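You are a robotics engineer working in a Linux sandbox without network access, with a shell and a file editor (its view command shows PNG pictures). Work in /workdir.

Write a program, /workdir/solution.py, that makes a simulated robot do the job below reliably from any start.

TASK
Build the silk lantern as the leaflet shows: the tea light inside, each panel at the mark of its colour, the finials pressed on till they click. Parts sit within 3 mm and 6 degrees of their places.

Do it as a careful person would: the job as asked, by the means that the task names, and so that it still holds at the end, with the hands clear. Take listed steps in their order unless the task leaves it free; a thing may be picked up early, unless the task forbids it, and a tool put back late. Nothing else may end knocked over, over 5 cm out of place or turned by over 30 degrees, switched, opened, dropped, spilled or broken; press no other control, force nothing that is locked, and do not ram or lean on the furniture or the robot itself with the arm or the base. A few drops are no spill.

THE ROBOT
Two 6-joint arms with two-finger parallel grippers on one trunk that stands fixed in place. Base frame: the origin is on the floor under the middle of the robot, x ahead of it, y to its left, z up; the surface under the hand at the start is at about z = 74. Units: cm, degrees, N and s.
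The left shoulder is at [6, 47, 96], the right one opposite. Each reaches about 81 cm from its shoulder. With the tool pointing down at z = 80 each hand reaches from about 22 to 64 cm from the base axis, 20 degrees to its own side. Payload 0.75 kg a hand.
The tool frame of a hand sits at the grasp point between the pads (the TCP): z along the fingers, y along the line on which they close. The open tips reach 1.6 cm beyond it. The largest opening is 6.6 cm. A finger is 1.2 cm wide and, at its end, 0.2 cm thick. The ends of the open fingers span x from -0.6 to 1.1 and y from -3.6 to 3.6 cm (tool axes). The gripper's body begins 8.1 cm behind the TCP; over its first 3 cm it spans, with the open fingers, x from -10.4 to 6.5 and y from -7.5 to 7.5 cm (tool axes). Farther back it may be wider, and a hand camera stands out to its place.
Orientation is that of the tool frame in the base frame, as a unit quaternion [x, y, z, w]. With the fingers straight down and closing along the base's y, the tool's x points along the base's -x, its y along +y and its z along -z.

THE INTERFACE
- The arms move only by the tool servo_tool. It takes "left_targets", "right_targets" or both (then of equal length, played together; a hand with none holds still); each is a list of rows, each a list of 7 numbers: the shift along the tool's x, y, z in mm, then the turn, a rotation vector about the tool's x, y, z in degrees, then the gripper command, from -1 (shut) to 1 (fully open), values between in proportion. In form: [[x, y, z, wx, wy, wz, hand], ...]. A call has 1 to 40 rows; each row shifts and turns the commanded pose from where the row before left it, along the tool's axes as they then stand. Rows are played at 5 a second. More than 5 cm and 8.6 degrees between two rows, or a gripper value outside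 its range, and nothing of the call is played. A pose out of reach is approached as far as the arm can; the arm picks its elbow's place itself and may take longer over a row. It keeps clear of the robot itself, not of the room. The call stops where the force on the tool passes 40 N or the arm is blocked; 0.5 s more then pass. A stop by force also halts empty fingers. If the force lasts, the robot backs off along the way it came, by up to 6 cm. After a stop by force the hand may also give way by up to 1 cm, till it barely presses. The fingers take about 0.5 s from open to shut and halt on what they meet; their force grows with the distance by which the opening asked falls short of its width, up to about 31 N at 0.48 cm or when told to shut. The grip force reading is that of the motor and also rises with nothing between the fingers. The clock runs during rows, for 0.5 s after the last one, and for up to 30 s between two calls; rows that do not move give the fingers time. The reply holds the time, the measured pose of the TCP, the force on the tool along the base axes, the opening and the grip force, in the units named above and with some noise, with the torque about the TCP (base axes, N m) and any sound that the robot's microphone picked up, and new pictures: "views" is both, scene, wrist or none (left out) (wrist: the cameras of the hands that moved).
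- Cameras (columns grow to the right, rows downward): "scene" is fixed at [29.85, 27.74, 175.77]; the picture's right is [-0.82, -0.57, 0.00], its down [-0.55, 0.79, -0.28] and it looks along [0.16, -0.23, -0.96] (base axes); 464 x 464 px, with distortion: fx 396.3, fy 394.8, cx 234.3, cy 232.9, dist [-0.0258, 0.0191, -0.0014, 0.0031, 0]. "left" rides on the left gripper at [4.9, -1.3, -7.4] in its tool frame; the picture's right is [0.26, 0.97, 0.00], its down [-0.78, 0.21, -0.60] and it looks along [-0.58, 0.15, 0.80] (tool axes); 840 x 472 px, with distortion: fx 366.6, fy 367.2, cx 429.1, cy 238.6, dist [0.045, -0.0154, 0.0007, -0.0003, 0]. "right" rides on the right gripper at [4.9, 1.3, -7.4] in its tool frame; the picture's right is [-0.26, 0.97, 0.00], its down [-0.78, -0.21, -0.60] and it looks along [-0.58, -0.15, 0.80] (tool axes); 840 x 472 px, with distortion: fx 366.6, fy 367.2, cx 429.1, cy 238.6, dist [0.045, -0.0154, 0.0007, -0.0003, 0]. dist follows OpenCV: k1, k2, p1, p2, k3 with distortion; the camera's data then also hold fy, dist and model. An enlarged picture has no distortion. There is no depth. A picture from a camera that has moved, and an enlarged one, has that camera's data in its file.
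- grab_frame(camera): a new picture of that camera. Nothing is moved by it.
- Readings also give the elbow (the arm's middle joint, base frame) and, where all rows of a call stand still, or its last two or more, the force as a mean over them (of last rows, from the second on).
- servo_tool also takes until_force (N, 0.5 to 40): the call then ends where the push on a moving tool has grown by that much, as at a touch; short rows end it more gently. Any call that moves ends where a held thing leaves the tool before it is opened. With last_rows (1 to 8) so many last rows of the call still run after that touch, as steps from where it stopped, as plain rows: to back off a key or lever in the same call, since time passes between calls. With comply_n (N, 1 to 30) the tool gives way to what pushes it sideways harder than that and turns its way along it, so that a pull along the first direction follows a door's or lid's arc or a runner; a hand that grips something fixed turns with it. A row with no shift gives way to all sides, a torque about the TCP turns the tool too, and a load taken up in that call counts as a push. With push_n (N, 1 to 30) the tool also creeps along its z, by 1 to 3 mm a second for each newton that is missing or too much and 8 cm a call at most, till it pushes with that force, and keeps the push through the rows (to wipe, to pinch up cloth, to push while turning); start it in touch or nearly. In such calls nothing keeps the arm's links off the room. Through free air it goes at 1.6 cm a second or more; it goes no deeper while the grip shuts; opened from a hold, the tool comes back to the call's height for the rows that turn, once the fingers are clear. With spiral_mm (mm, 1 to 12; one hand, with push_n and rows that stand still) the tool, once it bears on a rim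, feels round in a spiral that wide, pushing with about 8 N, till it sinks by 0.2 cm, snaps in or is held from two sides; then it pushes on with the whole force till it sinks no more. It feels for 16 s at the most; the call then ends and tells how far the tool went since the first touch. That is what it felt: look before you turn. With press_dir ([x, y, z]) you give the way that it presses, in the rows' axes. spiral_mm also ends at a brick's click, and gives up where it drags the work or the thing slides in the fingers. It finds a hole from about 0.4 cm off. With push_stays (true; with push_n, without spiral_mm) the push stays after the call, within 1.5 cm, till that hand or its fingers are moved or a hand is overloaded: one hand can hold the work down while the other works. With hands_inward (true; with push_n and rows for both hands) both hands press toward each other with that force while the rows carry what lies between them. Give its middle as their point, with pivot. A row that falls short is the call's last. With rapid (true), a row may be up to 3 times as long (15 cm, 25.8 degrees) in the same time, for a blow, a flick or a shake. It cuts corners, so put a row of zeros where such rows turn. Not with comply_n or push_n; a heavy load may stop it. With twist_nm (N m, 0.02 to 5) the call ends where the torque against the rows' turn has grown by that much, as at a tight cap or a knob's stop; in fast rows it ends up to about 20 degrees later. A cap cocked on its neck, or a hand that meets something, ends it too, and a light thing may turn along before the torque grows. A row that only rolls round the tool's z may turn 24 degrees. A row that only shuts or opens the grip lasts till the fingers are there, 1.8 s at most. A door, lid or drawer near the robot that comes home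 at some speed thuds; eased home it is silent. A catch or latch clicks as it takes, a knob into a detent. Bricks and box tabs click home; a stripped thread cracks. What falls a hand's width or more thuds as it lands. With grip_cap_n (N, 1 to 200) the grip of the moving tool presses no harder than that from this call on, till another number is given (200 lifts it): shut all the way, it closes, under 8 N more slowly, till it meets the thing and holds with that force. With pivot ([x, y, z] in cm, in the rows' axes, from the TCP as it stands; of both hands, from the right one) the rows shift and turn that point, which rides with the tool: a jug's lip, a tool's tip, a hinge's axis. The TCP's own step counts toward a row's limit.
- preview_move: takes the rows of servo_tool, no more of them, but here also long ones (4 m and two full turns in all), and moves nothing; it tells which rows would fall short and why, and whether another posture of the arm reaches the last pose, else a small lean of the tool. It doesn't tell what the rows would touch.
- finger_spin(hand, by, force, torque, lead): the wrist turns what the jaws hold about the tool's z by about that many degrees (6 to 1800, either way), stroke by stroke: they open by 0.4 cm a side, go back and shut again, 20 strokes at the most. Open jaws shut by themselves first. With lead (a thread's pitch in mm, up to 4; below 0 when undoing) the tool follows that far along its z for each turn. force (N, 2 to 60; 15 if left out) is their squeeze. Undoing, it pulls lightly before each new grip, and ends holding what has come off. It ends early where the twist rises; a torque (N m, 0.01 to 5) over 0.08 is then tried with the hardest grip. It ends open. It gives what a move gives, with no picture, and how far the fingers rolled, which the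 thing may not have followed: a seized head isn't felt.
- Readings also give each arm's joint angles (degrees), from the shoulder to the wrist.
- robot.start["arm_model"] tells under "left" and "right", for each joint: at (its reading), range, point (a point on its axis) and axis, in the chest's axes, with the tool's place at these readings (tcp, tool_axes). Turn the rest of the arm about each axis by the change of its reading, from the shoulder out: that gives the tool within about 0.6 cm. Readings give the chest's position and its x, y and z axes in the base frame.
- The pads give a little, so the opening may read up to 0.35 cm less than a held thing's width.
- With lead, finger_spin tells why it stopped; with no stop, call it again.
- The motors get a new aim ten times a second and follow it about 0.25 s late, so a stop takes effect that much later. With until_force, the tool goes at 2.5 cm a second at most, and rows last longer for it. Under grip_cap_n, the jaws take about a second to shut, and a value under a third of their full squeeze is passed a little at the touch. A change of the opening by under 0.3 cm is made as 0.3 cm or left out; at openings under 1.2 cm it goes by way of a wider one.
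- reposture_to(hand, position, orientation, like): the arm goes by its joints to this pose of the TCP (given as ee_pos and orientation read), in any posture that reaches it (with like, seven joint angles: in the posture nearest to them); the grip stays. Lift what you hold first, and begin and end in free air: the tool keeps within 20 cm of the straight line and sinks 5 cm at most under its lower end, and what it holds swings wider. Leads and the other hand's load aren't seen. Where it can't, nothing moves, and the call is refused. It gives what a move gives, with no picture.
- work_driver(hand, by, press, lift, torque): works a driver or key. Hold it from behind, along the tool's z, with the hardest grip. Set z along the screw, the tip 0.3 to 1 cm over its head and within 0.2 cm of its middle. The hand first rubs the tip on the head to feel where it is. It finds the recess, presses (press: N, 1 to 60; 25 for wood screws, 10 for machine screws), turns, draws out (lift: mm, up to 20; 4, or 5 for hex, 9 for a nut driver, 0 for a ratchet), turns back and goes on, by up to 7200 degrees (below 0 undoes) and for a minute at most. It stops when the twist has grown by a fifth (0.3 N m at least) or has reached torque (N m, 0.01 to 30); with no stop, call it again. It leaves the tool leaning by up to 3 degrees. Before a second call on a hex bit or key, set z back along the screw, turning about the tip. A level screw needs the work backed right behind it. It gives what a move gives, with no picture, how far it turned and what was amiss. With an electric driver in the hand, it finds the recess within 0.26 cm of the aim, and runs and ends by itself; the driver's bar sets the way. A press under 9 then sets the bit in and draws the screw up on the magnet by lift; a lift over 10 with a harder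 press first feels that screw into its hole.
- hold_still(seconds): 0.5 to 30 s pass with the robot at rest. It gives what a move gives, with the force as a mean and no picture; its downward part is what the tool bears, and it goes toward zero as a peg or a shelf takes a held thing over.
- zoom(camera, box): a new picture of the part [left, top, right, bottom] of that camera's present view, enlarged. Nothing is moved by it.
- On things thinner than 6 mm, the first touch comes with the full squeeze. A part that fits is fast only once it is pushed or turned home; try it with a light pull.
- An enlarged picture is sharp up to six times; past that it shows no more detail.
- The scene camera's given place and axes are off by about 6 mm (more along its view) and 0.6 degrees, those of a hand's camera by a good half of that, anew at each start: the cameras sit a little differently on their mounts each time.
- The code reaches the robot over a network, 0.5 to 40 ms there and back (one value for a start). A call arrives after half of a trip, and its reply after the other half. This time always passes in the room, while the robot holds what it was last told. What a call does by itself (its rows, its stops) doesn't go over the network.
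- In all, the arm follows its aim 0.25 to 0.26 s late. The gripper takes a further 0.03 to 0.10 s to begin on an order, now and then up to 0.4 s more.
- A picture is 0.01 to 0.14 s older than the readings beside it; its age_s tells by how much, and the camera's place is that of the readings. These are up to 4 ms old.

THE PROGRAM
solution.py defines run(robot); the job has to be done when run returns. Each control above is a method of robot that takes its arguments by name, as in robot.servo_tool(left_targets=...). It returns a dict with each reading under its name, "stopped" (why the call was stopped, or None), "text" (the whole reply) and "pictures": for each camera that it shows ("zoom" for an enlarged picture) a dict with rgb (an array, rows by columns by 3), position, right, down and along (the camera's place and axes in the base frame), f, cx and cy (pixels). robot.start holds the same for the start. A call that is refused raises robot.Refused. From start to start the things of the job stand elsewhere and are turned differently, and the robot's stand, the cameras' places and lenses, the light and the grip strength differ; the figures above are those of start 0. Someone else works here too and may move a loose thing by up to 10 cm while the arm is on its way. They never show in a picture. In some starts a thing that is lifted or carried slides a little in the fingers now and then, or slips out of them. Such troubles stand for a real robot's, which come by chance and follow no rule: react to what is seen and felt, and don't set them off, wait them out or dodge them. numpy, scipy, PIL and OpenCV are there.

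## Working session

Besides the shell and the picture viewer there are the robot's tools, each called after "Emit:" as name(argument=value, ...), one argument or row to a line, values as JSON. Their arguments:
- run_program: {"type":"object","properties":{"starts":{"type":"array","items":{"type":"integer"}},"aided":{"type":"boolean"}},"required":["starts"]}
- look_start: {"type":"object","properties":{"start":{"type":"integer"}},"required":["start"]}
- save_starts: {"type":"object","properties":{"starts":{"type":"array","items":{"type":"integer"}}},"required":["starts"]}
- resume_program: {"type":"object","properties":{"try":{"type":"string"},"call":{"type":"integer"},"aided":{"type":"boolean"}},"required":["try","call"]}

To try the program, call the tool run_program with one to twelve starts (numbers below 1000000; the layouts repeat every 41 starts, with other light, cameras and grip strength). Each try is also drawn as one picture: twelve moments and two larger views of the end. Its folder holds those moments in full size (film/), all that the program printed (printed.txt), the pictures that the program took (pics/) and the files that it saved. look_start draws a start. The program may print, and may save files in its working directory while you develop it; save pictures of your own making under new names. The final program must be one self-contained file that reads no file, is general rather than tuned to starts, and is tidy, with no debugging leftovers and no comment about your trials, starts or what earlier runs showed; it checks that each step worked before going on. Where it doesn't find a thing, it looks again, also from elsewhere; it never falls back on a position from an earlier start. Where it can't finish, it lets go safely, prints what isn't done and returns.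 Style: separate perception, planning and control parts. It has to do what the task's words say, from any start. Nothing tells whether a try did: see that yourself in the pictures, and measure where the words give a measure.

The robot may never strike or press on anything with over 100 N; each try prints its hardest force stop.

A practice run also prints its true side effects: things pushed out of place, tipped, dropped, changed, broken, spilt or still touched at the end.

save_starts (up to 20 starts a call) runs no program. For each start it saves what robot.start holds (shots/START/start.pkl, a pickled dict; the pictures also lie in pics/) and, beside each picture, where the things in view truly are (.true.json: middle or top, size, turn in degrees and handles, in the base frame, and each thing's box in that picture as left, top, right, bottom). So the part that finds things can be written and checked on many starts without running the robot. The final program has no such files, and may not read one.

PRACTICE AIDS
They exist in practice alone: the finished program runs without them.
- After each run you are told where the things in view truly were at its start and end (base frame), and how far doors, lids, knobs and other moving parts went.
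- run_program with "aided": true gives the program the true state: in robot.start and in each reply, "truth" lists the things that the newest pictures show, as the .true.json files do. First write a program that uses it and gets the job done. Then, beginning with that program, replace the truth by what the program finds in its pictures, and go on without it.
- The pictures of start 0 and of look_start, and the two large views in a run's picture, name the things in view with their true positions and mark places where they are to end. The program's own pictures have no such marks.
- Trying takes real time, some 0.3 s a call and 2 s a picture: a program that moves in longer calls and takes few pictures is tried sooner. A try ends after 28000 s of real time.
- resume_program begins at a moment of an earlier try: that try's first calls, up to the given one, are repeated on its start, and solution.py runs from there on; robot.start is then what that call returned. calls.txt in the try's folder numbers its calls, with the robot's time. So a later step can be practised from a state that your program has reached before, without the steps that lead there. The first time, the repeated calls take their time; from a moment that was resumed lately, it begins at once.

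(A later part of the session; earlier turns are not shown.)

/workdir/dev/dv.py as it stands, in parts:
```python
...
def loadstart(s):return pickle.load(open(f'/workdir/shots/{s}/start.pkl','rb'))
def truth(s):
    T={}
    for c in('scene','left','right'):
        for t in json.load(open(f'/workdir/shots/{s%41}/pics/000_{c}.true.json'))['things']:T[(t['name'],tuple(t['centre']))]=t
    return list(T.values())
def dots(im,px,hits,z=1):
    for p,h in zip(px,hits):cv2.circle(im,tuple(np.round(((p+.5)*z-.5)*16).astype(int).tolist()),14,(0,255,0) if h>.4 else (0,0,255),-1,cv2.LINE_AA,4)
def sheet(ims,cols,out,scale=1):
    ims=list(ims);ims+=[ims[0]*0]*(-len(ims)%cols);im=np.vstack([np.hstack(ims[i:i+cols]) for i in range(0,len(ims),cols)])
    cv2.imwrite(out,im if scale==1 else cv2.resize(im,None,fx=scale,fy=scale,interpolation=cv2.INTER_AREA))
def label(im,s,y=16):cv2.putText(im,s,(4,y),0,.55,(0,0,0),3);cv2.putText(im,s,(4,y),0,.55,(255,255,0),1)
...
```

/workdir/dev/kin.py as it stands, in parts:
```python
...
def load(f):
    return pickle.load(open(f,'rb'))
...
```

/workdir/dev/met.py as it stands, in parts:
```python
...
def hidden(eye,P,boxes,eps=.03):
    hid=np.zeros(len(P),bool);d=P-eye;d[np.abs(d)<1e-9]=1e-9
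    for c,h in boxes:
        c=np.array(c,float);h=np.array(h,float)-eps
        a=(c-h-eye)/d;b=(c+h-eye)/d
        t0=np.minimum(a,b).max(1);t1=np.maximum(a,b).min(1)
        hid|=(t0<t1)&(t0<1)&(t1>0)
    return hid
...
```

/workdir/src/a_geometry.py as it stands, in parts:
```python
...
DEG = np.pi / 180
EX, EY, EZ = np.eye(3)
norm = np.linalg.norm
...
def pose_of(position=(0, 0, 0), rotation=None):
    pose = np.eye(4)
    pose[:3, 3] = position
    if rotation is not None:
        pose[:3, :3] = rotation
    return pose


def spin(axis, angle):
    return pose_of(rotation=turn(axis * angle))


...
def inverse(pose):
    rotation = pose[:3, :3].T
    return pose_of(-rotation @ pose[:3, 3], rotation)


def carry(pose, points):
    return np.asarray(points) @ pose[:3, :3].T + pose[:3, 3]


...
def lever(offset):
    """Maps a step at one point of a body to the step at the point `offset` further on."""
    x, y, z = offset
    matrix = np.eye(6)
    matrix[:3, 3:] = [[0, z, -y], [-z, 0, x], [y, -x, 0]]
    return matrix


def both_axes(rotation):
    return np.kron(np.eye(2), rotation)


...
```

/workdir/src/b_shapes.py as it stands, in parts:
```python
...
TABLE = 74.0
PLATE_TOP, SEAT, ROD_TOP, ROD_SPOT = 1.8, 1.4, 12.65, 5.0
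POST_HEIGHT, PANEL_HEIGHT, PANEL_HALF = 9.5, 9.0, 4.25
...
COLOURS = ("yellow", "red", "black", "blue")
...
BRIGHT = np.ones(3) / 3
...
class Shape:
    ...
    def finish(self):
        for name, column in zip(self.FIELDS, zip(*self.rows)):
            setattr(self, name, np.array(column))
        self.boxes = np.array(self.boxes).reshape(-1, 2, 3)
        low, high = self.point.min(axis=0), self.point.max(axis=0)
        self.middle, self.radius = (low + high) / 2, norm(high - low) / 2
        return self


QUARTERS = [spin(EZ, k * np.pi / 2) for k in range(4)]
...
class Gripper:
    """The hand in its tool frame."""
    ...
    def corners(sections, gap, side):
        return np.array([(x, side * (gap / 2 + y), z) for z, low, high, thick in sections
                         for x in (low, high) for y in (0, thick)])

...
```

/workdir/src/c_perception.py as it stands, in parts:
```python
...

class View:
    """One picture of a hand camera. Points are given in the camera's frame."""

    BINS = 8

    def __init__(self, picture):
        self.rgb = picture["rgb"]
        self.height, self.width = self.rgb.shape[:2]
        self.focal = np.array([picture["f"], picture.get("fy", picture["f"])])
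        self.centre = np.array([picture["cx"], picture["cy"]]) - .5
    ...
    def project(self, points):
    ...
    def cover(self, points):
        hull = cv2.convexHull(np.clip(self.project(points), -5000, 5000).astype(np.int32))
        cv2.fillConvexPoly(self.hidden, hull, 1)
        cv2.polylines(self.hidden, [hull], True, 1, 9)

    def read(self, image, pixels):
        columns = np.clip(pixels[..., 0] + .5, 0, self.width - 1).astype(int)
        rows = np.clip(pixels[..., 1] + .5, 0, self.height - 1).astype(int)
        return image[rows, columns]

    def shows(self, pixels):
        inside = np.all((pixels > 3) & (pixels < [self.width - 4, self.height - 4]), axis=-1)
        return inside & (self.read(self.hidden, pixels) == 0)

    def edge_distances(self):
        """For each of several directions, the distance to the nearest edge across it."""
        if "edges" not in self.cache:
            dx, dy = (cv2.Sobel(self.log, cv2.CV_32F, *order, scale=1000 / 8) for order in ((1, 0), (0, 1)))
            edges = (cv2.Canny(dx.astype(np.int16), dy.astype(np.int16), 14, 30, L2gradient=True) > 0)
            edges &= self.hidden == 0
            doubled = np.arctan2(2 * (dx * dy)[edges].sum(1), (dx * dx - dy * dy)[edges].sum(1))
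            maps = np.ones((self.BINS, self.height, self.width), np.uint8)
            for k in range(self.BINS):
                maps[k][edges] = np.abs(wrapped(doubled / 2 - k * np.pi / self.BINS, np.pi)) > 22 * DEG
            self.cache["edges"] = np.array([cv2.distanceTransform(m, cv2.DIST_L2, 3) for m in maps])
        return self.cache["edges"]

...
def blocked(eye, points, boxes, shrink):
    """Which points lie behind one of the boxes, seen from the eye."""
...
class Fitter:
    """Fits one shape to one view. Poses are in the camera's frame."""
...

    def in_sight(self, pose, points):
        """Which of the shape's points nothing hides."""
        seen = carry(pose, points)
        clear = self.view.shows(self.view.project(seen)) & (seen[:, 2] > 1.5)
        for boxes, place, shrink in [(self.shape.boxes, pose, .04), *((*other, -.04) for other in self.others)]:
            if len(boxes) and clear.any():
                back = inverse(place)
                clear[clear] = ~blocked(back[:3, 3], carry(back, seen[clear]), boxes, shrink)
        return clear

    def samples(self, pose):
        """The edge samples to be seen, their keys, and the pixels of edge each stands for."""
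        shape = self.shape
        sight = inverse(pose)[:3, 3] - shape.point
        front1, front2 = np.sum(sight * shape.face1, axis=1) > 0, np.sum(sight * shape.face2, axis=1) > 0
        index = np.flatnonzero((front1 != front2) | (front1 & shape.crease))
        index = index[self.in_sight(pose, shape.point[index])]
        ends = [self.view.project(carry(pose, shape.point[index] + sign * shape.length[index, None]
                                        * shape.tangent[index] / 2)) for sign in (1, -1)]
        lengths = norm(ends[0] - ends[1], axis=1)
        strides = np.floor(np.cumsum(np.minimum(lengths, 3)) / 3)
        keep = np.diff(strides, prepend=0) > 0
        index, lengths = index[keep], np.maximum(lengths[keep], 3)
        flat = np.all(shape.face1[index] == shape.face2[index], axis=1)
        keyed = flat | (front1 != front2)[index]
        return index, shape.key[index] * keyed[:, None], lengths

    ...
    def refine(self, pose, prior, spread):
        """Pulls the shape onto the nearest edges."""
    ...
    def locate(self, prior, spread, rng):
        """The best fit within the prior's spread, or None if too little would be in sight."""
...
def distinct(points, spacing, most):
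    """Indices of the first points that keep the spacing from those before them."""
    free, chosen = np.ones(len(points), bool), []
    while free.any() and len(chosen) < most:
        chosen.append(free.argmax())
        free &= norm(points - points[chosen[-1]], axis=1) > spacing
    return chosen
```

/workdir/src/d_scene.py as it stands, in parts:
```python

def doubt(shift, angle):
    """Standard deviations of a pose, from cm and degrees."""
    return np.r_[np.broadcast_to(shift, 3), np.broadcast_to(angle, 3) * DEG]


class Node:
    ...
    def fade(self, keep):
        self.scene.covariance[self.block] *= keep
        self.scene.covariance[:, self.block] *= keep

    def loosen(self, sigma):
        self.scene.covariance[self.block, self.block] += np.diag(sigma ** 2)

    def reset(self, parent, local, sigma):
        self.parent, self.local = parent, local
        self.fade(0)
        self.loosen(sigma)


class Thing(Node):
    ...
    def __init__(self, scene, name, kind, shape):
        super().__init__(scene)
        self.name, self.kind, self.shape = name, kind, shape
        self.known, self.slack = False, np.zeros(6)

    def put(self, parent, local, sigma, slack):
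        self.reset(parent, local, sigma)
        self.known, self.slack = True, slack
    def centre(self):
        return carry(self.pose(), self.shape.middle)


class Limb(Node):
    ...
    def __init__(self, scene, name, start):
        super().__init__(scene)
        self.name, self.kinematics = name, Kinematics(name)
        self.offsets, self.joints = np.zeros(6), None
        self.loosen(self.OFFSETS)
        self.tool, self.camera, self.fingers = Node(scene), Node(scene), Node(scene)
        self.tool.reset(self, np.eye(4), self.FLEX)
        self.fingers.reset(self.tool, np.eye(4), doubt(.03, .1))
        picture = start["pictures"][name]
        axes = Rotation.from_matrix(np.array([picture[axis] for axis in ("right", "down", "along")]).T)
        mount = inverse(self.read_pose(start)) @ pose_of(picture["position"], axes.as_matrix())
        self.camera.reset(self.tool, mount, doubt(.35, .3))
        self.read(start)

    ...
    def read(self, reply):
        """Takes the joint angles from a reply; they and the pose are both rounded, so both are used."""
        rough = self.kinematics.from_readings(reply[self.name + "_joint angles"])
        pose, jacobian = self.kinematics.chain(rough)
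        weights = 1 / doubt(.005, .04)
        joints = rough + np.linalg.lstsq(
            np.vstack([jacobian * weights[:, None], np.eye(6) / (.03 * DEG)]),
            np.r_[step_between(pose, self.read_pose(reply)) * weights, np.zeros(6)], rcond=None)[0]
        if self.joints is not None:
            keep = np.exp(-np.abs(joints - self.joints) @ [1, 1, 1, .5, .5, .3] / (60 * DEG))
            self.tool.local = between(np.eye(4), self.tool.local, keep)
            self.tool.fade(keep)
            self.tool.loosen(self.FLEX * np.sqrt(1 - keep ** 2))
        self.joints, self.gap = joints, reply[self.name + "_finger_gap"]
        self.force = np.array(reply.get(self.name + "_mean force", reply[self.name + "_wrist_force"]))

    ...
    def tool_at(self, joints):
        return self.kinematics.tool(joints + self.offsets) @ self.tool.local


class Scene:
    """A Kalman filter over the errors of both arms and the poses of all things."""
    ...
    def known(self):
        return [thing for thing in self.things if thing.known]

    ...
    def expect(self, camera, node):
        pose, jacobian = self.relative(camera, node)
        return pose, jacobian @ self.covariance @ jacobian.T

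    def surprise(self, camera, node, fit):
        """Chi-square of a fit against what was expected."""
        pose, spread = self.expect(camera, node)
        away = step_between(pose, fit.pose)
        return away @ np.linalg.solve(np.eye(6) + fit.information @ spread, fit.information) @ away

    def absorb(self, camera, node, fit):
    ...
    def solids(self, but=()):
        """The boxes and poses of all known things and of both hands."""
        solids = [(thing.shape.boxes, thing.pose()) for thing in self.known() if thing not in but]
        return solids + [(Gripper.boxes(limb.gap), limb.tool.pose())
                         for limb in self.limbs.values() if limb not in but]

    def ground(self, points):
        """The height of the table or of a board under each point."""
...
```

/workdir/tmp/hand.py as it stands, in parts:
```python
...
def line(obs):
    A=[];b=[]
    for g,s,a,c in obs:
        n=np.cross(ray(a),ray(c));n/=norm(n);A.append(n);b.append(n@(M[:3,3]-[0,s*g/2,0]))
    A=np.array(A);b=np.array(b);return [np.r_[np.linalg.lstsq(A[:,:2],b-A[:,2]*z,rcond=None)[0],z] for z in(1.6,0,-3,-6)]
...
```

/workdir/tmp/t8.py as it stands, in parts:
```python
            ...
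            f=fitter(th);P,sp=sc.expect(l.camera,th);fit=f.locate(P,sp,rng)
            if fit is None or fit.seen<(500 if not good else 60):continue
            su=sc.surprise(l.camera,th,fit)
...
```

View /workdir/tmp/a.png

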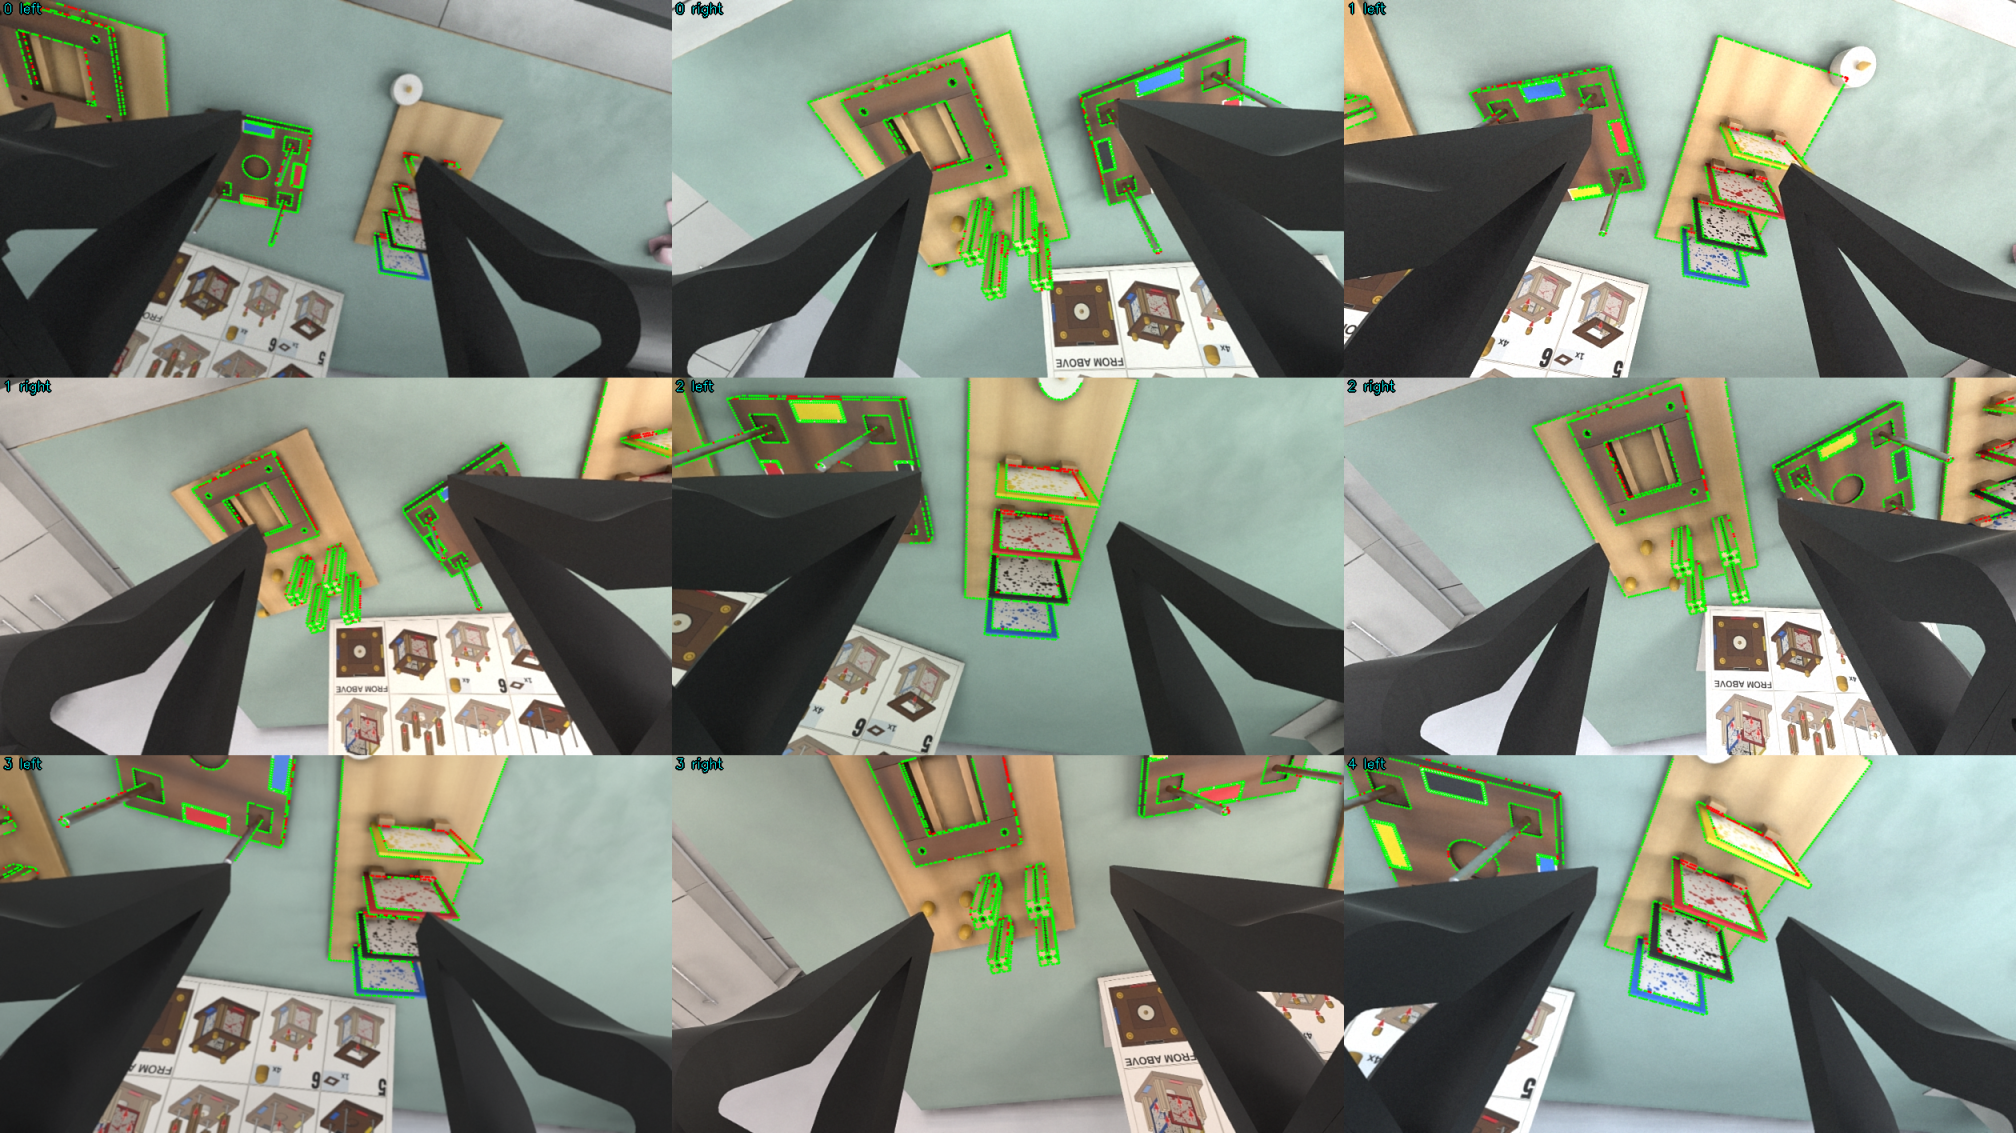

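```bash
cd /workdir; sed -i 's/fit.seen<(500 if not good else 60)/fit.seen<(500 if not good else 30)/' tmp/t8.py; python3 tmp/t8.py; cat > tmp/t9.py <<'EOF'
exec(open('dev/dv.py').read())
S=pickle.load(open('tmp/col.pkl','rb'));T={(s,h):c for s,h,k,m,c in S if m=='table'}
F=lambda d:np.c_[d[:,0]-d[:,1],d[:,1]-d[:,2],d.mean(1)]
t=F(np.array(list(T.values())));print('table',t.mean(0),t.std(0),t.min(0),t.max(0))
groups={}
for s,h,k,m,c in S:groups.setdefault((k,m),[]).append(c-T[s,h])
im=np.full((800,1600,3),255,np.uint8);cols={'wood':(90,160,210),'brown':(30,50,110),'gold':(0,140,170),'yellow':(0,230,240),'red':(0,0,255),'blue':(255,0,0),'black':(0,0,0),'white':(170,170,170),'flame':(255,0,255),'finger':(0,200,0)}
for (k,m),d in groups.items():
    f=F(np.array(d));print('%-7s %-10s'%(k,m),len(f),*[np.percentile(f[:,i],[3,25,50,75,97]).round(2) for i in range(3)])
    if m in cols:
        for a,b,c in f[::max(1,len(f)//500)]:cv2.circle(im,(int(300+a*350),int(500-b*350)),2,cols[m],-1);cv2.circle(im,(int(1150+b*350),int(200-c*350)),2,cols[m],-1)
for v in np.arange(-2,2,.25):cv2.line(im,(0,int(500-v*350)),(800,int(500-v*350)),(200,200,200));cv2.line(im,(int(300+v*350),0),(int(300+v*350),800),(200,200,200))
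cv2.imwrite('tmp/a.png',im)
EOF
python3 tmp/t9.py
```

```text
base 70 [0.769 0.805 0.822 0.843 0.873] [ 3.289  6.209 10.003]
frame 50 [0.685 0.741 0.778 0.811 0.845] [ 2.967  5.808 10.857]
board 70 [0.859 0.909 0.937 0.978 0.989] [1.812 2.959 6.773]
panel 183 [0.549 0.688 0.751 0.852 0.898] [1.539 3.063 9.785]
post 155 [0.691 0.791 0.836 0.88  0.927] [0.618 1.253 2.052]
light 23 [0.783 0.91  0.939 0.963 0.989] [1.484 3.332 5.513]
finial 27 [0.769 0.884 0.922 0.966 0.983] [0.226 0.632 1.252]
71
table [-0.109  0.043  5.227] [0.026 0.028 0.095] [-0.18  -0.021  4.975] [-0.039  0.189  5.456]
base    brown      792 [0.28 0.32 0.34 0.36 0.39] [0.05 0.09 0.11 0.14 0.18] [-0.74 -0.61 -0.53 -0.45 -0.32]
base    not brown  447 [-0.42 -0.22  0.12  0.24  1.25] [-0.6  -0.22 -0.1   0.74  1.22] [-0.94 -0.47 -0.25 -0.15  0.02]
frame   brown      852 [0.27 0.32 0.35 0.37 0.4 ] [0.03 0.09 0.13 0.15 0.18] [-0.68 -0.57 -0.49 -0.44 -0.33]
frame   not brown  253 [0.23 0.28 0.29 0.3  0.31] [0.13 0.22 0.24 0.25 0.3 ] [-0.57 -0.37 -0.2  -0.09  0.02]
board   wood       440 [0.21 0.27 0.28 0.29 0.31] [0.15 0.22 0.25 0.27 0.31] [-0.29 -0.14 -0.07  0.03  0.16]
board   not wood   478 [-0.01 -0.    0.    0.01  0.02] [-0.02 -0.    0.    0.01  0.02] [-0.21 -0.06 -0.01  0.03  0.13]
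panel   red        467 [1.04 1.19 1.25 1.31 1.36] [-0.14 -0.12 -0.1  -0.07 -0.  ] [-1.1  -0.85 -0.72 -0.6  -0.34]
panel   black      475 [0.09 0.12 0.14 0.15 0.21] [-0.1  -0.07 -0.05 -0.03  0.03] [-1.49 -1.32 -1.21 -1.1  -0.92]
panel   blue       468 [-0.46 -0.43 -0.4  -0.35 -0.23] [-0.64 -0.62 -0.61 -0.58 -0.53] [-0.81 -0.6  -0.53 -0.46 -0.36]
        table      71 [0. 0. 0. 0. 0.] [0. 0. 0. 0. 0.] [0. 0. 0. 0. 0.]
        finger     71 [0.08 0.1  0.1  0.11 0.12] [-0.05 -0.03 -0.03 -0.02 -0.01] [-1.28 -1.24 -1.2  -1.15 -1.05]
post    shade      929 [0.28 0.33 0.35 0.36 0.39] [0.25 0.31 0.34 0.36 0.41] [-1.35 -1.04 -0.89 -0.71 -0.27]
post    wood       1880 [0.17 0.27 0.3  0.33 0.37] [0.12 0.23 0.27 0.31 0.37] [-0.59 -0.38 -0.23 -0.06  0.13]
panel   yellow     442 [0.13 0.21 0.23 0.25 0.28] [0.66 0.95 1.08 1.18 1.33] [-0.65 -0.42 -0.3  -0.17  0.04]
light   white      162 [0.09 0.11 0.12 0.13 0.16] [-0.05 -0.04 -0.02 -0.01  0.07] [-0.12  0.26  0.31  0.36  0.42]
finial  gold       185 [0.22 0.3  0.31 0.33 0.35] [0.52 0.63 0.69 0.76 0.83] [-0.59 -0.39 -0.28 -0.16 -0.04]
light   flame      38 [0.23 0.25 0.27 0.28 0.29] [0.31 0.35 0.38 0.41 0.44] [-0.23 -0.12 -0.07 -0.02  0.08]
```

View /workdir/tmp/a.png

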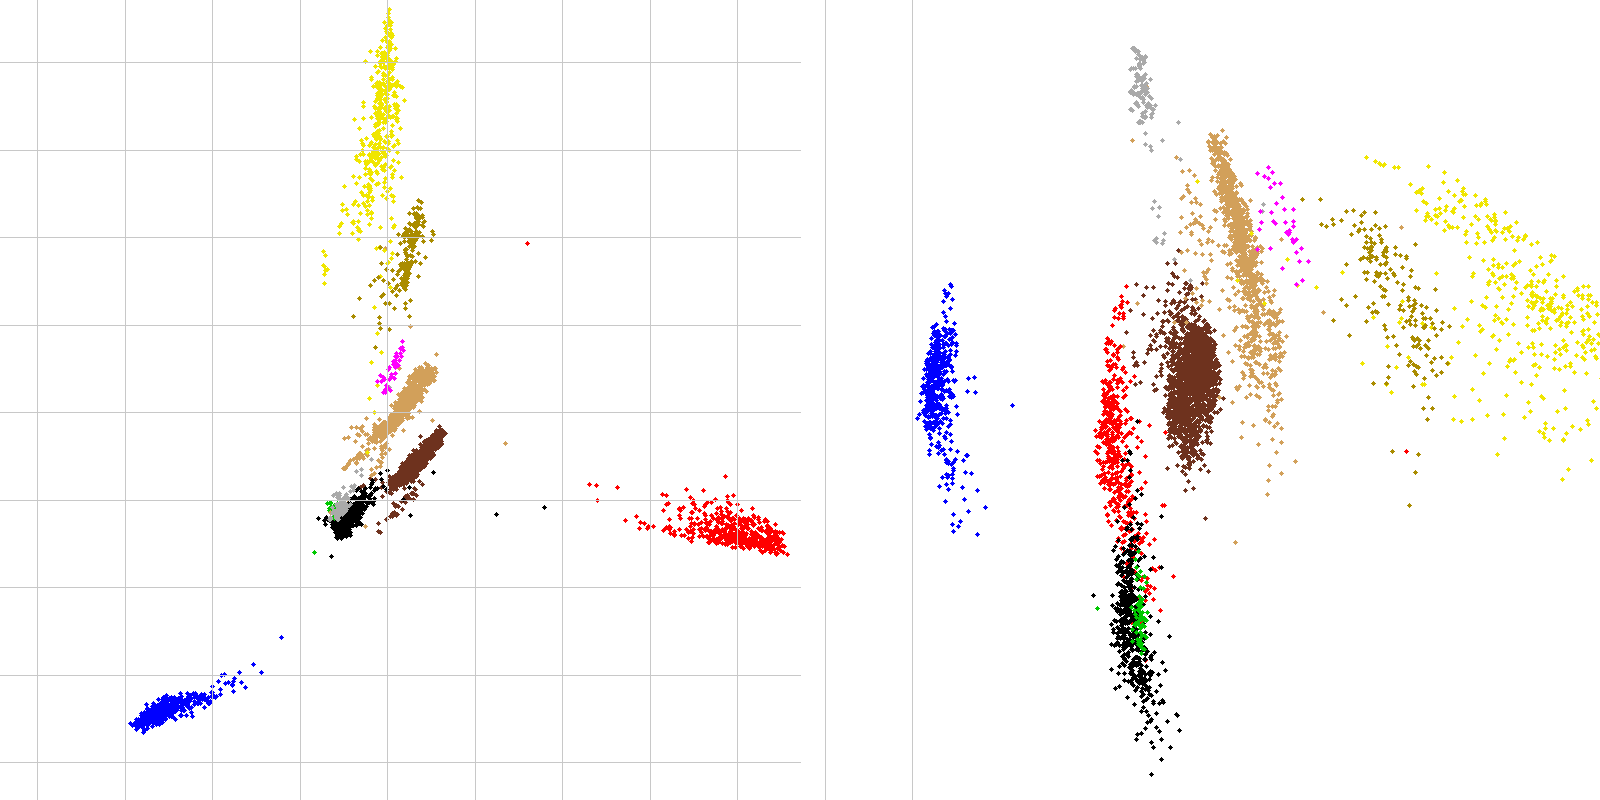

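```bash
cd /workdir; python3 - <<'EOF'
s=open('src/d_scene.py').read()
s=s.replace('''def doubt(shift, angle):
    """Standard deviations of a pose, from cm and degrees."""
    return np.r_[np.broadcast_to(shift, 3), np.broadcast_to(angle, 3) * DEG]
''','''def doubt(shift, angle, offset=(0, 0, 0)):
    """The covariance of a pose that lies at `offset` from a point known to so many cm and degrees."""
    root = lever(offset) * np.r_[np.broadcast_to(shift, 3), np.broadcast_to(angle, 3) * DEG]
    return root @ root.T
''')
s=s.replace('''    def loosen(self, sigma):
        self.scene.covariance[self.block, self.block] += np.diag(sigma ** 2)

    def reset(self, parent, local, sigma):
        self.parent, self.local = parent, local
        self.fade(0)
        self.loosen(sigma)
''','''    def loosen(self, spread):
        self.scene.covariance[self.block, self.block] += spread

    def reset(self, parent, local, spread):
        self.parent, self.local = parent, local
        self.fade(0)
        self.loosen(spread)
''')
s=s.replace('''self.known, self.slack = False, np.zeros(6)

    def put(self, parent, local, sigma, slack):
        self.reset(parent, local, sigma)''','''self.known, self.slack = False, None

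    def put(self, parent, local, spread, slack):
        self.reset(parent, local, spread)''')
s=s.replace("self.loosen(self.OFFSETS)","self.loosen(np.diag(self.OFFSETS ** 2))")
s=s.replace("weights = 1 / doubt(.005, .04)","weights = np.diag(doubt(.005, .04)) ** -.5")
s=s.replace("self.FLEX * np.sqrt(1 - keep ** 2)","self.FLEX * (1 - keep ** 2)")
open('src/d_scene.py','w').write(s)

s=open('src/c_perception.py').read()
s=s.replace('''class View:
''','''# Materials by log red/green, log green/blue and log brightness against the table: mean and spread.
FEATURES = np.array([[1, -1, 0], [0, 1, -1], BRIGHT], np.float32)
MATERIALS = {"table": ((0, 0, -.05), (.022, .022, .3)), "finger": ((.1, -.03, -1.2), (.03, .03, .2)),
             "brown": ((.34, .12, -.53), (.05, .045, .2)), "wood": ((.28, .26, -.15), (.06, .06, .3)),
             "shade": ((.34, .3, -1.1), (.09, .12, .25)), "gold": ((.31, .69, -.28), (.06, .11, .3)),
             "white": ((.12, -.02, .3), (.04, .04, .2)), "flame": ((.27, .38, -.07), (.06, .08, .25)),
             "yellow": ((.22, 1.08, -.3), (.07, .22, .35)), "red": ((1.2, -.1, -.7), (.22, .12, .35)),
             "blue": ((-.39, -.6, -.5), (.12, .12, .35)), "black": ((.14, -.05, -1.2), (.05, .05, .3))}


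class View:
''')
s=s.replace('''    def edge_distances(self):''','''    def balance(self, finger_pixels):
        """Takes the colour of the table as the reference; the fingers tell roughly what it is."""
        features = self.log @ FEATURES.T
        reference = np.median(self.read(features, finger_pixels), axis=0) - MATERIALS["finger"][0]
        for reach in (.06, .03):
            sample = features[::4, ::4][self.hidden[::4, ::4] == 0]
            sample = sample[np.all(np.abs(sample - reference) < (reach, reach, .7), axis=1)]
            if len(sample) > 300:
                reference = np.median(sample, axis=0)
        self.colour = features - reference.astype(np.float32)

    def material(self, name):
        """A picture of how much each pixel looks like the material, from 0 to 1."""
        if name.startswith("not "):
            return 1 - self.material(name[4:])
        if name not in self.cache:
            mean, spread = np.array(MATERIALS[name], np.float32)
            self.cache[name] = 1 / (1 + (np.sum(((self.colour - mean) / spread) ** 2, axis=2) / 5) ** 3)
        return self.cache[name]

    def rays(self, pixels):
        matrix = np.array([[self.focal[0], 0, self.centre[0]], [0, self.focal[1], self.centre[1]], [0, 0, 1]])
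        flat = cv2.undistortPoints(pixels[:, None].astype(float), matrix, self.dist)[:, 0]
        return np.c_[flat, np.ones(len(flat))]

    def edge_distances(self):''')
s=s.replace('''    def in_sight(self, pose, points):
        """Which of the shape's points nothing hides."""
        seen = carry(pose, points)
        clear = self.view.shows(self.view.project(seen)) & (seen[:, 2] > 1.5)
        for boxes, place, shrink in [(self.shape.boxes, pose, .04), *((*other, -.04) for other in self.others)]:
            if len(boxes) and clear.any():
                back = inverse(place)
                clear[clear] = ~blocked(back[:3, 3], carry(back, seen[clear]), boxes, shrink)
        return clear
''','''    def in_sight(self, points, own_pose=None):
        """Which of some points nothing hides."""
        clear = self.view.shows(self.view.project(points)) & (points[:, 2] > 1.5)
        bodies = [(boxes, pose, -.04) for boxes, pose in self.others]
        if own_pose is not None and len(self.shape.boxes):
            bodies.append((self.shape.boxes, own_pose, .04))
        for boxes, pose, shrink in bodies:
            back = inverse(pose)
            clear[clear] = ~blocked(back[:3, 3], carry(back, points[clear]), boxes, shrink)
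        return clear

    def likeness(self, poses, exact=False):
        """How well the colours agree at each of the poses, and what share of the spots is in sight."""
        view, shape = self.view, self.shape
        turned = poses[:, :3, :3].transpose(0, 2, 1)
        points = shape.spot @ turned + poses[:, None, :3, 3]
        pixels = view.project(points)
        facing = np.sum(points * (shape.facing @ turned), axis=2) <= 0
        shown = self.in_sight(points.reshape(-1, 3)).reshape(facing.shape) if exact else view.shows(pixels)
        shown &= facing
        scores = []
        for material in np.unique(shape.material):
            these = shape.material == material
            values = view.read(view.material(material), pixels[:, these]) * shown[:, these]
            scores.append((values.sum(axis=1) + .25) / (shown[:, these].sum(axis=1) + .5))
        return np.prod(scores, axis=0) ** (1 / len(scores)), shown.sum(axis=1) / facing.sum(axis=1)
''')
s=s.replace("index = index[self.in_sight(pose, shape.point[index])]","index = index[self.in_sight(carry(pose, shape.point[index]), pose)]")
open('src/c_perception.py','w').write(s)

s=open('src/b_shapes.py').read()
s=s.replace('''        self.boxes = np.array(self.boxes).reshape(-1, 2, 3)
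''','''        if self.spots:
            self.spot, self.facing, self.material = map(np.array, zip(*self.spots))
        self.boxes = np.array(self.boxes).reshape(-1, 2, 3)
''')
open('src/b_shapes.py','w').write(s)
EOF
cat > src/e_eyes.py <<'EOF'


def lying(height, radius, tip=90):
    """The pose of a turned or square part on its side, its middle over the origin."""
    return pose_of(EZ * radius) @ spin(EY, tip * DEG) @ pose_of(-EZ * height / 2)


# The ways in which each kind of thing may rest on the ground, and how far it may differ from them.
UPRIGHT = np.eye(4), (.02, .1)
RESTS = {"base": [UPRIGHT], "board": [UPRIGHT],
         "light": [(np.eye(4), (.5, 14)), (lying(1.9, 1.9), (.3, 10))],
         "post": [UPRIGHT, (lying(POST_HEIGHT, 1.1), (.4, 5))],
         "panel": [(np.eye(4), (.05, 2))],
         "frame": [(pose_of(EZ * 1.2), (.2, 1)), (np.eye(4), (.4, 4))],
         "finial": [UPRIGHT, (lying(2.1, .9), (.3, 5)), (lying(2.1, 1.2, 125), (.3, 12))]}
WORK_AREA = np.array([(18, -58), (70, 58)])


class Eyes:
    """Turns pictures into knowledge of the scene."""

    CELL = .5

    def __init__(self, scene):
        self.scene, self.rng = scene, np.random.default_rng(0)
        self.masks, self.table_views = {}, []
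        self.marks = np.zeros((4, len(COLOURS)))
        axes = [np.arange(low, high, self.CELL) for low, high in WORK_AREA.T]
        self.cells = np.stack(np.meshgrid(*axes, [TABLE], indexing="ij"), axis=-1)[:, :, 0]

    def view(self, limb, picture):
        """Prepares a picture; the open fingers in the first one tell how the camera is mounted."""
        view, scene = View(picture), self.scene
        view.limb = limb
        if limb.name not in self.masks and limb.gap > 5:
            fit = Fitter(view, Gripper.shape(limb.gap)).locate(*scene.expect(limb.camera, limb.fingers), self.rng)
            if fit and fit.matched > .7:
                scene.absorb(limb.camera, limb.fingers, fit)
                self.masks[limb.name] = view
        tool = inverse(limb.camera.local)
        for side in (1, -1):
            for sections in (Gripper.FINGER, Gripper.KNUCKLE):
                view.cover(carry(tool, Gripper.corners(sections, limb.gap, side)))
        view.balance(view.project(carry(tool, [(.8, side * (limb.gap / 2 + .3), z)
                                               for side in (1, -1) for z in (0, -1, -2)])))
        self.table_views.append((limb, limb.joints, (view.material("table") > .5) & (view.hidden == 0)))
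        return view

    def fitter(self, view, thing):
        back = inverse(view.limb.camera.pose())
        return Fitter(view, thing.shape, [(boxes, back @ pose)
                                          for boxes, pose in self.scene.solids(but=(thing, view.limb))])

    def track(self, view, thing):
        """Refines a known thing's pose. False if it is not there, None if the view cannot tell."""
        scene, camera, fitter = self.scene, view.limb.camera, self.fitter(view, thing)
        prior, spread = scene.expect(camera, thing)
        if fitter.samples(prior)[2].sum() < 45 + 12 * thing.shape.radius:
            return None
        axes = both_axes(camera.pose()[:3, :3].T @ (thing.parent.pose()[:3, :3] if thing.parent else np.eye(3)))
        slack = axes @ thing.slack @ axes.T
        fit = fitter.locate(prior, spread + .02 * slack, self.rng)
        if not fit or fit.matched < .7 or scene.surprise(camera, thing, fit) > 20:
            wide = fitter.locate(prior, spread + slack, self.rng)
            if wide and (not fit or wide.matched > fit.matched + .04):
                fit = wide
        self.note(view, thing, fitter, fit)
        if not fit or fit.matched < .5 or fitter.likeness(fit.pose[None], True)[0][0] < .3:
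            return False
        if scene.surprise(camera, thing, fit) > 20:
            thing.loosen(thing.slack)
        scene.absorb(camera, thing, fit)
        if thing is scene.base:
            self.read_marks(view, fitter)
        return True

    def note(self, view, thing, fitter, fit):
        pass

    def read_marks(self, view, fitter):
        pose = self.scene.expect(view.limb.camera, self.scene.base)[0]
        for votes, quarter in zip(self.marks, QUARTERS):
            points = carry(pose @ quarter, [(6.45, y, PLATE_TOP + .03) for y in np.linspace(-1.4, 1.4, 5)])
            pixels = view.project(points[fitter.in_sight(points, pose)])
            votes += [view.read(view.material(colour), pixels).sum() for colour in COLOURS]

    def mark_colours(self):
        """The colour on each side of the base, or None while that is in doubt."""
        orders = sorted(itertools.permutations(range(4)), key=lambda order: -self.marks[range(4), order].sum())
        lead = self.marks[range(4), orders[0]].sum() - self.marks[range(4), orders[1]].sum()
        return [COLOURS[k] for k in orders[0]] if lead > 3 else None

    def guesses(self, fitter, thing, rest, near):
        """A few poses on the ground at which the thing's colours agree with the picture."""
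        view, shape, rng, count = fitter.view, thing.shape, self.rng, 4000
        eye, anchor = view.limb.camera.pose(), shape.material[0]
        rows, columns = np.nonzero((view.material(anchor) > .5) & (view.hidden == 0))
        if len(rows) < 10:
            return []
        chosen = rng.integers(len(rows), size=count)
        rays = view.rays(np.c_[columns[chosen], rows[chosen]]) @ eye[:3, :3].T
        spots = carry(rest, shape.spot[rng.choice(np.flatnonzero(shape.material == anchor), count)])
        yaws = rng.uniform(0, 2 * np.pi, count)
        hits = eye[:3, 3] + rays * ((TABLE + .4 + spots[:, 2] - eye[2, 3]) / np.minimum(rays[:, 2], -.3))[:, None]
        cloud = np.c_[(hits - Rotation.from_rotvec(np.outer(yaws, EZ)).apply(spots))[:, :2], yaws]
        for jitter in (.5, .3, .15, .08, 0):
            cloud = cloud[np.all((cloud[:, :2] > WORK_AREA[0]) & (cloud[:, :2] < WORK_AREA[1]), axis=1)
                          & (norm(cloud[:, :2] - near[0], axis=1) < near[1])]
            if not len(cloud):
                return []
            poses = np.tile(np.eye(4), (len(cloud), 1, 1))
            poses[:, :3, :3] = Rotation.from_rotvec(np.outer(cloud[:, 2], EZ)).as_matrix()
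            poses[:, :2, 3], poses[:, 2, 3] = cloud[:, :2], TABLE
            if thing.kind not in ("base", "board"):
                poses[:, 2, 3] = self.scene.ground(poses[:, :3, 3])
            poses = poses @ rest
            scores, shown = fitter.likeness(inverse(eye) @ poses, exact=not jitter)
            order = np.argsort(-scores * np.minimum(shown / .7, 1))
            if not jitter:
                order = order[(scores[order] > .55) & (shown[order] > .55)]
                return poses[order[distinct(cloud[order, :2], 1.8, 5)]]
            leaders = cloud[order[distinct(cloud[order[:1500], :2], .6, 60)]]
            brood = np.repeat(leaders, 25 if jitter > .1 else 4, axis=0)
            size = jitter * max(1, shape.radius / 8)
            cloud = np.vstack([leaders, brood + rng.normal(size=brood.shape) * [size, size, size / norm(spots[:, :2], axis=1).max()]])

    def find(self, view, thing, near=((0, 0), np.inf)):
        """Looks for a thing of unknown pose all over the picture, or within a circle on the table."""
        scene, camera, fitter = self.scene, view.limb.camera, self.fitter(view, thing)
        thing.known, found = False, []
        for rank, (rest, (height, tilt)) in enumerate(RESTS[thing.kind]):
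            spin_doubt = 0 if thing.shape.round and not rank else 4 + 16 / thing.shape.radius
            for pose in self.guesses(fitter, thing, rest, near):
                offset = pose[:3, 3] - carry(pose, thing.shape.middle)
                spread = doubt((.4, .4, height), (tilt, tilt, spin_doubt), offset)
                thing.reset(None, pose, spread)
                fit = fitter.locate(*scene.expect(camera, thing), self.rng)
                self.note(view, thing, fitter, fit)
                if fit and fit.matched > .62 and not self.overlaps(thing):
                    likeness = fitter.likeness(fit.pose[None], True)[0][0]
                    if likeness > .6:
                        found.append((fit.matched + .3 * likeness - .02 * rank, pose, spread, fit))
        if found:
            _, pose, spread, fit = max(found, key=lambda entry: entry[0])
            thing.put(None, pose, 25 * spread * self.ON_GROUND + spread * ~self.ON_GROUND, spread)
            scene.absorb(camera, thing, fit)
            if thing is scene.base:
                self.marks[:] = 0
                self.read_marks(view, fitter)
        return thing.known

    ON_GROUND = np.diag([True, True, False, False, False, False])

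    def overlaps(self, thing):
        """Whether the thing's middle would lie within another thing."""
        for other in self.scene.known():
            if other.kind != "board" or thing.kind == "board":
                away = np.abs(carry(inverse(other.pose()), thing.centre()) - other.shape.middle)
                if np.all(away < np.abs(other.shape.point - other.shape.middle).max(axis=0) + .5):
                    return True
        return False

    def bare_table(self):
        """The cells of the work area in which the bare table top was seen."""
        bare = np.zeros(self.cells.shape[:2], bool)
        for limb, joints, table in self.table_views:
            lens = self.masks[limb.name]
            points = carry(inverse(limb.tool_at(joints) @ limb.camera.local), self.cells)
            pixels = lens.project(points)
            inside = np.all((pixels > 0) & (pixels < table.shape[::-1]), axis=-1) & (points[..., 2] > 1)
            bare |= inside & lens.read(table, pixels)
        return bare
EOF
cat > tmp/t10.py <<'EOF'
exec(open('dev/dv.py').read())
ims=[];t0=time.time();tm={}
for s in map(int,sys.argv[1:]):
    d=loadstart(s);sc=Scene(d);E=Eyes(sc);T=truth(s)
    V=[E.view(l,d['pictures'][h]) for h,l in sc.limbs.items()];I=[v.rgb[:,:,::-1].copy() for v in V];out=[]
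    for th in [sc.base,*sc.boards,sc.frame,*sc.panels.values(),sc.light,*sc.posts,*sc.finials]:
        for v,im in zip(V,I):
            t=time.time();ok=E.track(v,th) if th.known else E.find(v,th);tm.setdefault(th.kind,[]).append(time.time()-t)
            if ok:f=E.fitter(v,th);P,sp=sc.expect(v.limb.camera,th);f.refine(P,P,sp*1e-6) and dots(im,*f.debug[:2])
    for th in sc.things:
        c=[t for t in T if th.name.split()[0] in t['name'].split() and th.name.split()[-1]==t['name'].split()[-1]]
        if not th.known:out.append(th.name.replace(' ','_')+':-')
        elif c:
            e=min(norm(np.array(t['centre'][:2])-th.centre()[:2]) for t in c)
            if e>1.:out.append(th.name+' ERR %.1f'%e)
    print(s,E.mark_colours(),*out);[label(i,str(s)) for i in I];ims+=I
print(time.time()-t0,{k:np.mean(v).round(2) for k,v in tm.items()});sheet(ims[:12],3,'tmp/a.png',.8)
EOF
python3 tmp/t10.py 0 1 2 3 4 5
```

```text
0 ['black', 'yellow', 'red', 'blue'] post ERR 1.1 yellow_panel:- red_panel:- black_panel:- finial ERR 1.3 finial:-
1 None base:- panel board ERR 47.7 tea light ERR 2.6 post ERR 2.5 post ERR 1.7 post ERR 5.9 post:- yellow panel ERR 2.0 red panel ERR 2.1 black panel ERR 2.2 blue panel ERR 2.6 top frame ERR 1.3 finial ERR 2.0 finial ERR 1.9 finial:- finial:-
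2 None base ERR 1.4 post board ERR 37.8 panel board ERR 48.8 tea light ERR 1.1 post ERR 1.4 post ERR 37.0 post ERR 1.6 yellow panel ERR 1.6 red_panel:- black panel ERR 2.1 blue panel ERR 4.4 finial:-
3 None base:- panel board ERR 1.2 tea light ERR 83.3 yellow panel ERR 1.0 red panel ERR 1.2 black panel ERR 1.4 blue panel ERR 1.7 finial ERR 1.1 finial:-
4 ['black', 'yellow', 'red', 'blue'] post_board:- tea light ERR 55.4 post ERR 1.2 post ERR 1.3 post ERR 1.1 post ERR 41.2 yellow panel ERR 1.3 red panel ERR 1.3 black panel ERR 1.2 blue panel ERR 1.2 top_frame:- finial ERR 1.0 finial:-
5 ['blue', 'black', 'yellow', 'red'] post board ERR 38.0 tea_light:- post ERR 1.2 yellow_panel:-
144.16092658042908 {'base': np.float64(1.11), 'board': np.float64(0.58), 'frame': np.float64(1.33), 'panel': np.float64(0.18), 'light': np.float64(0.62), 'post': np.float64(1.23), 'finial': np.float64(0.44)}
```

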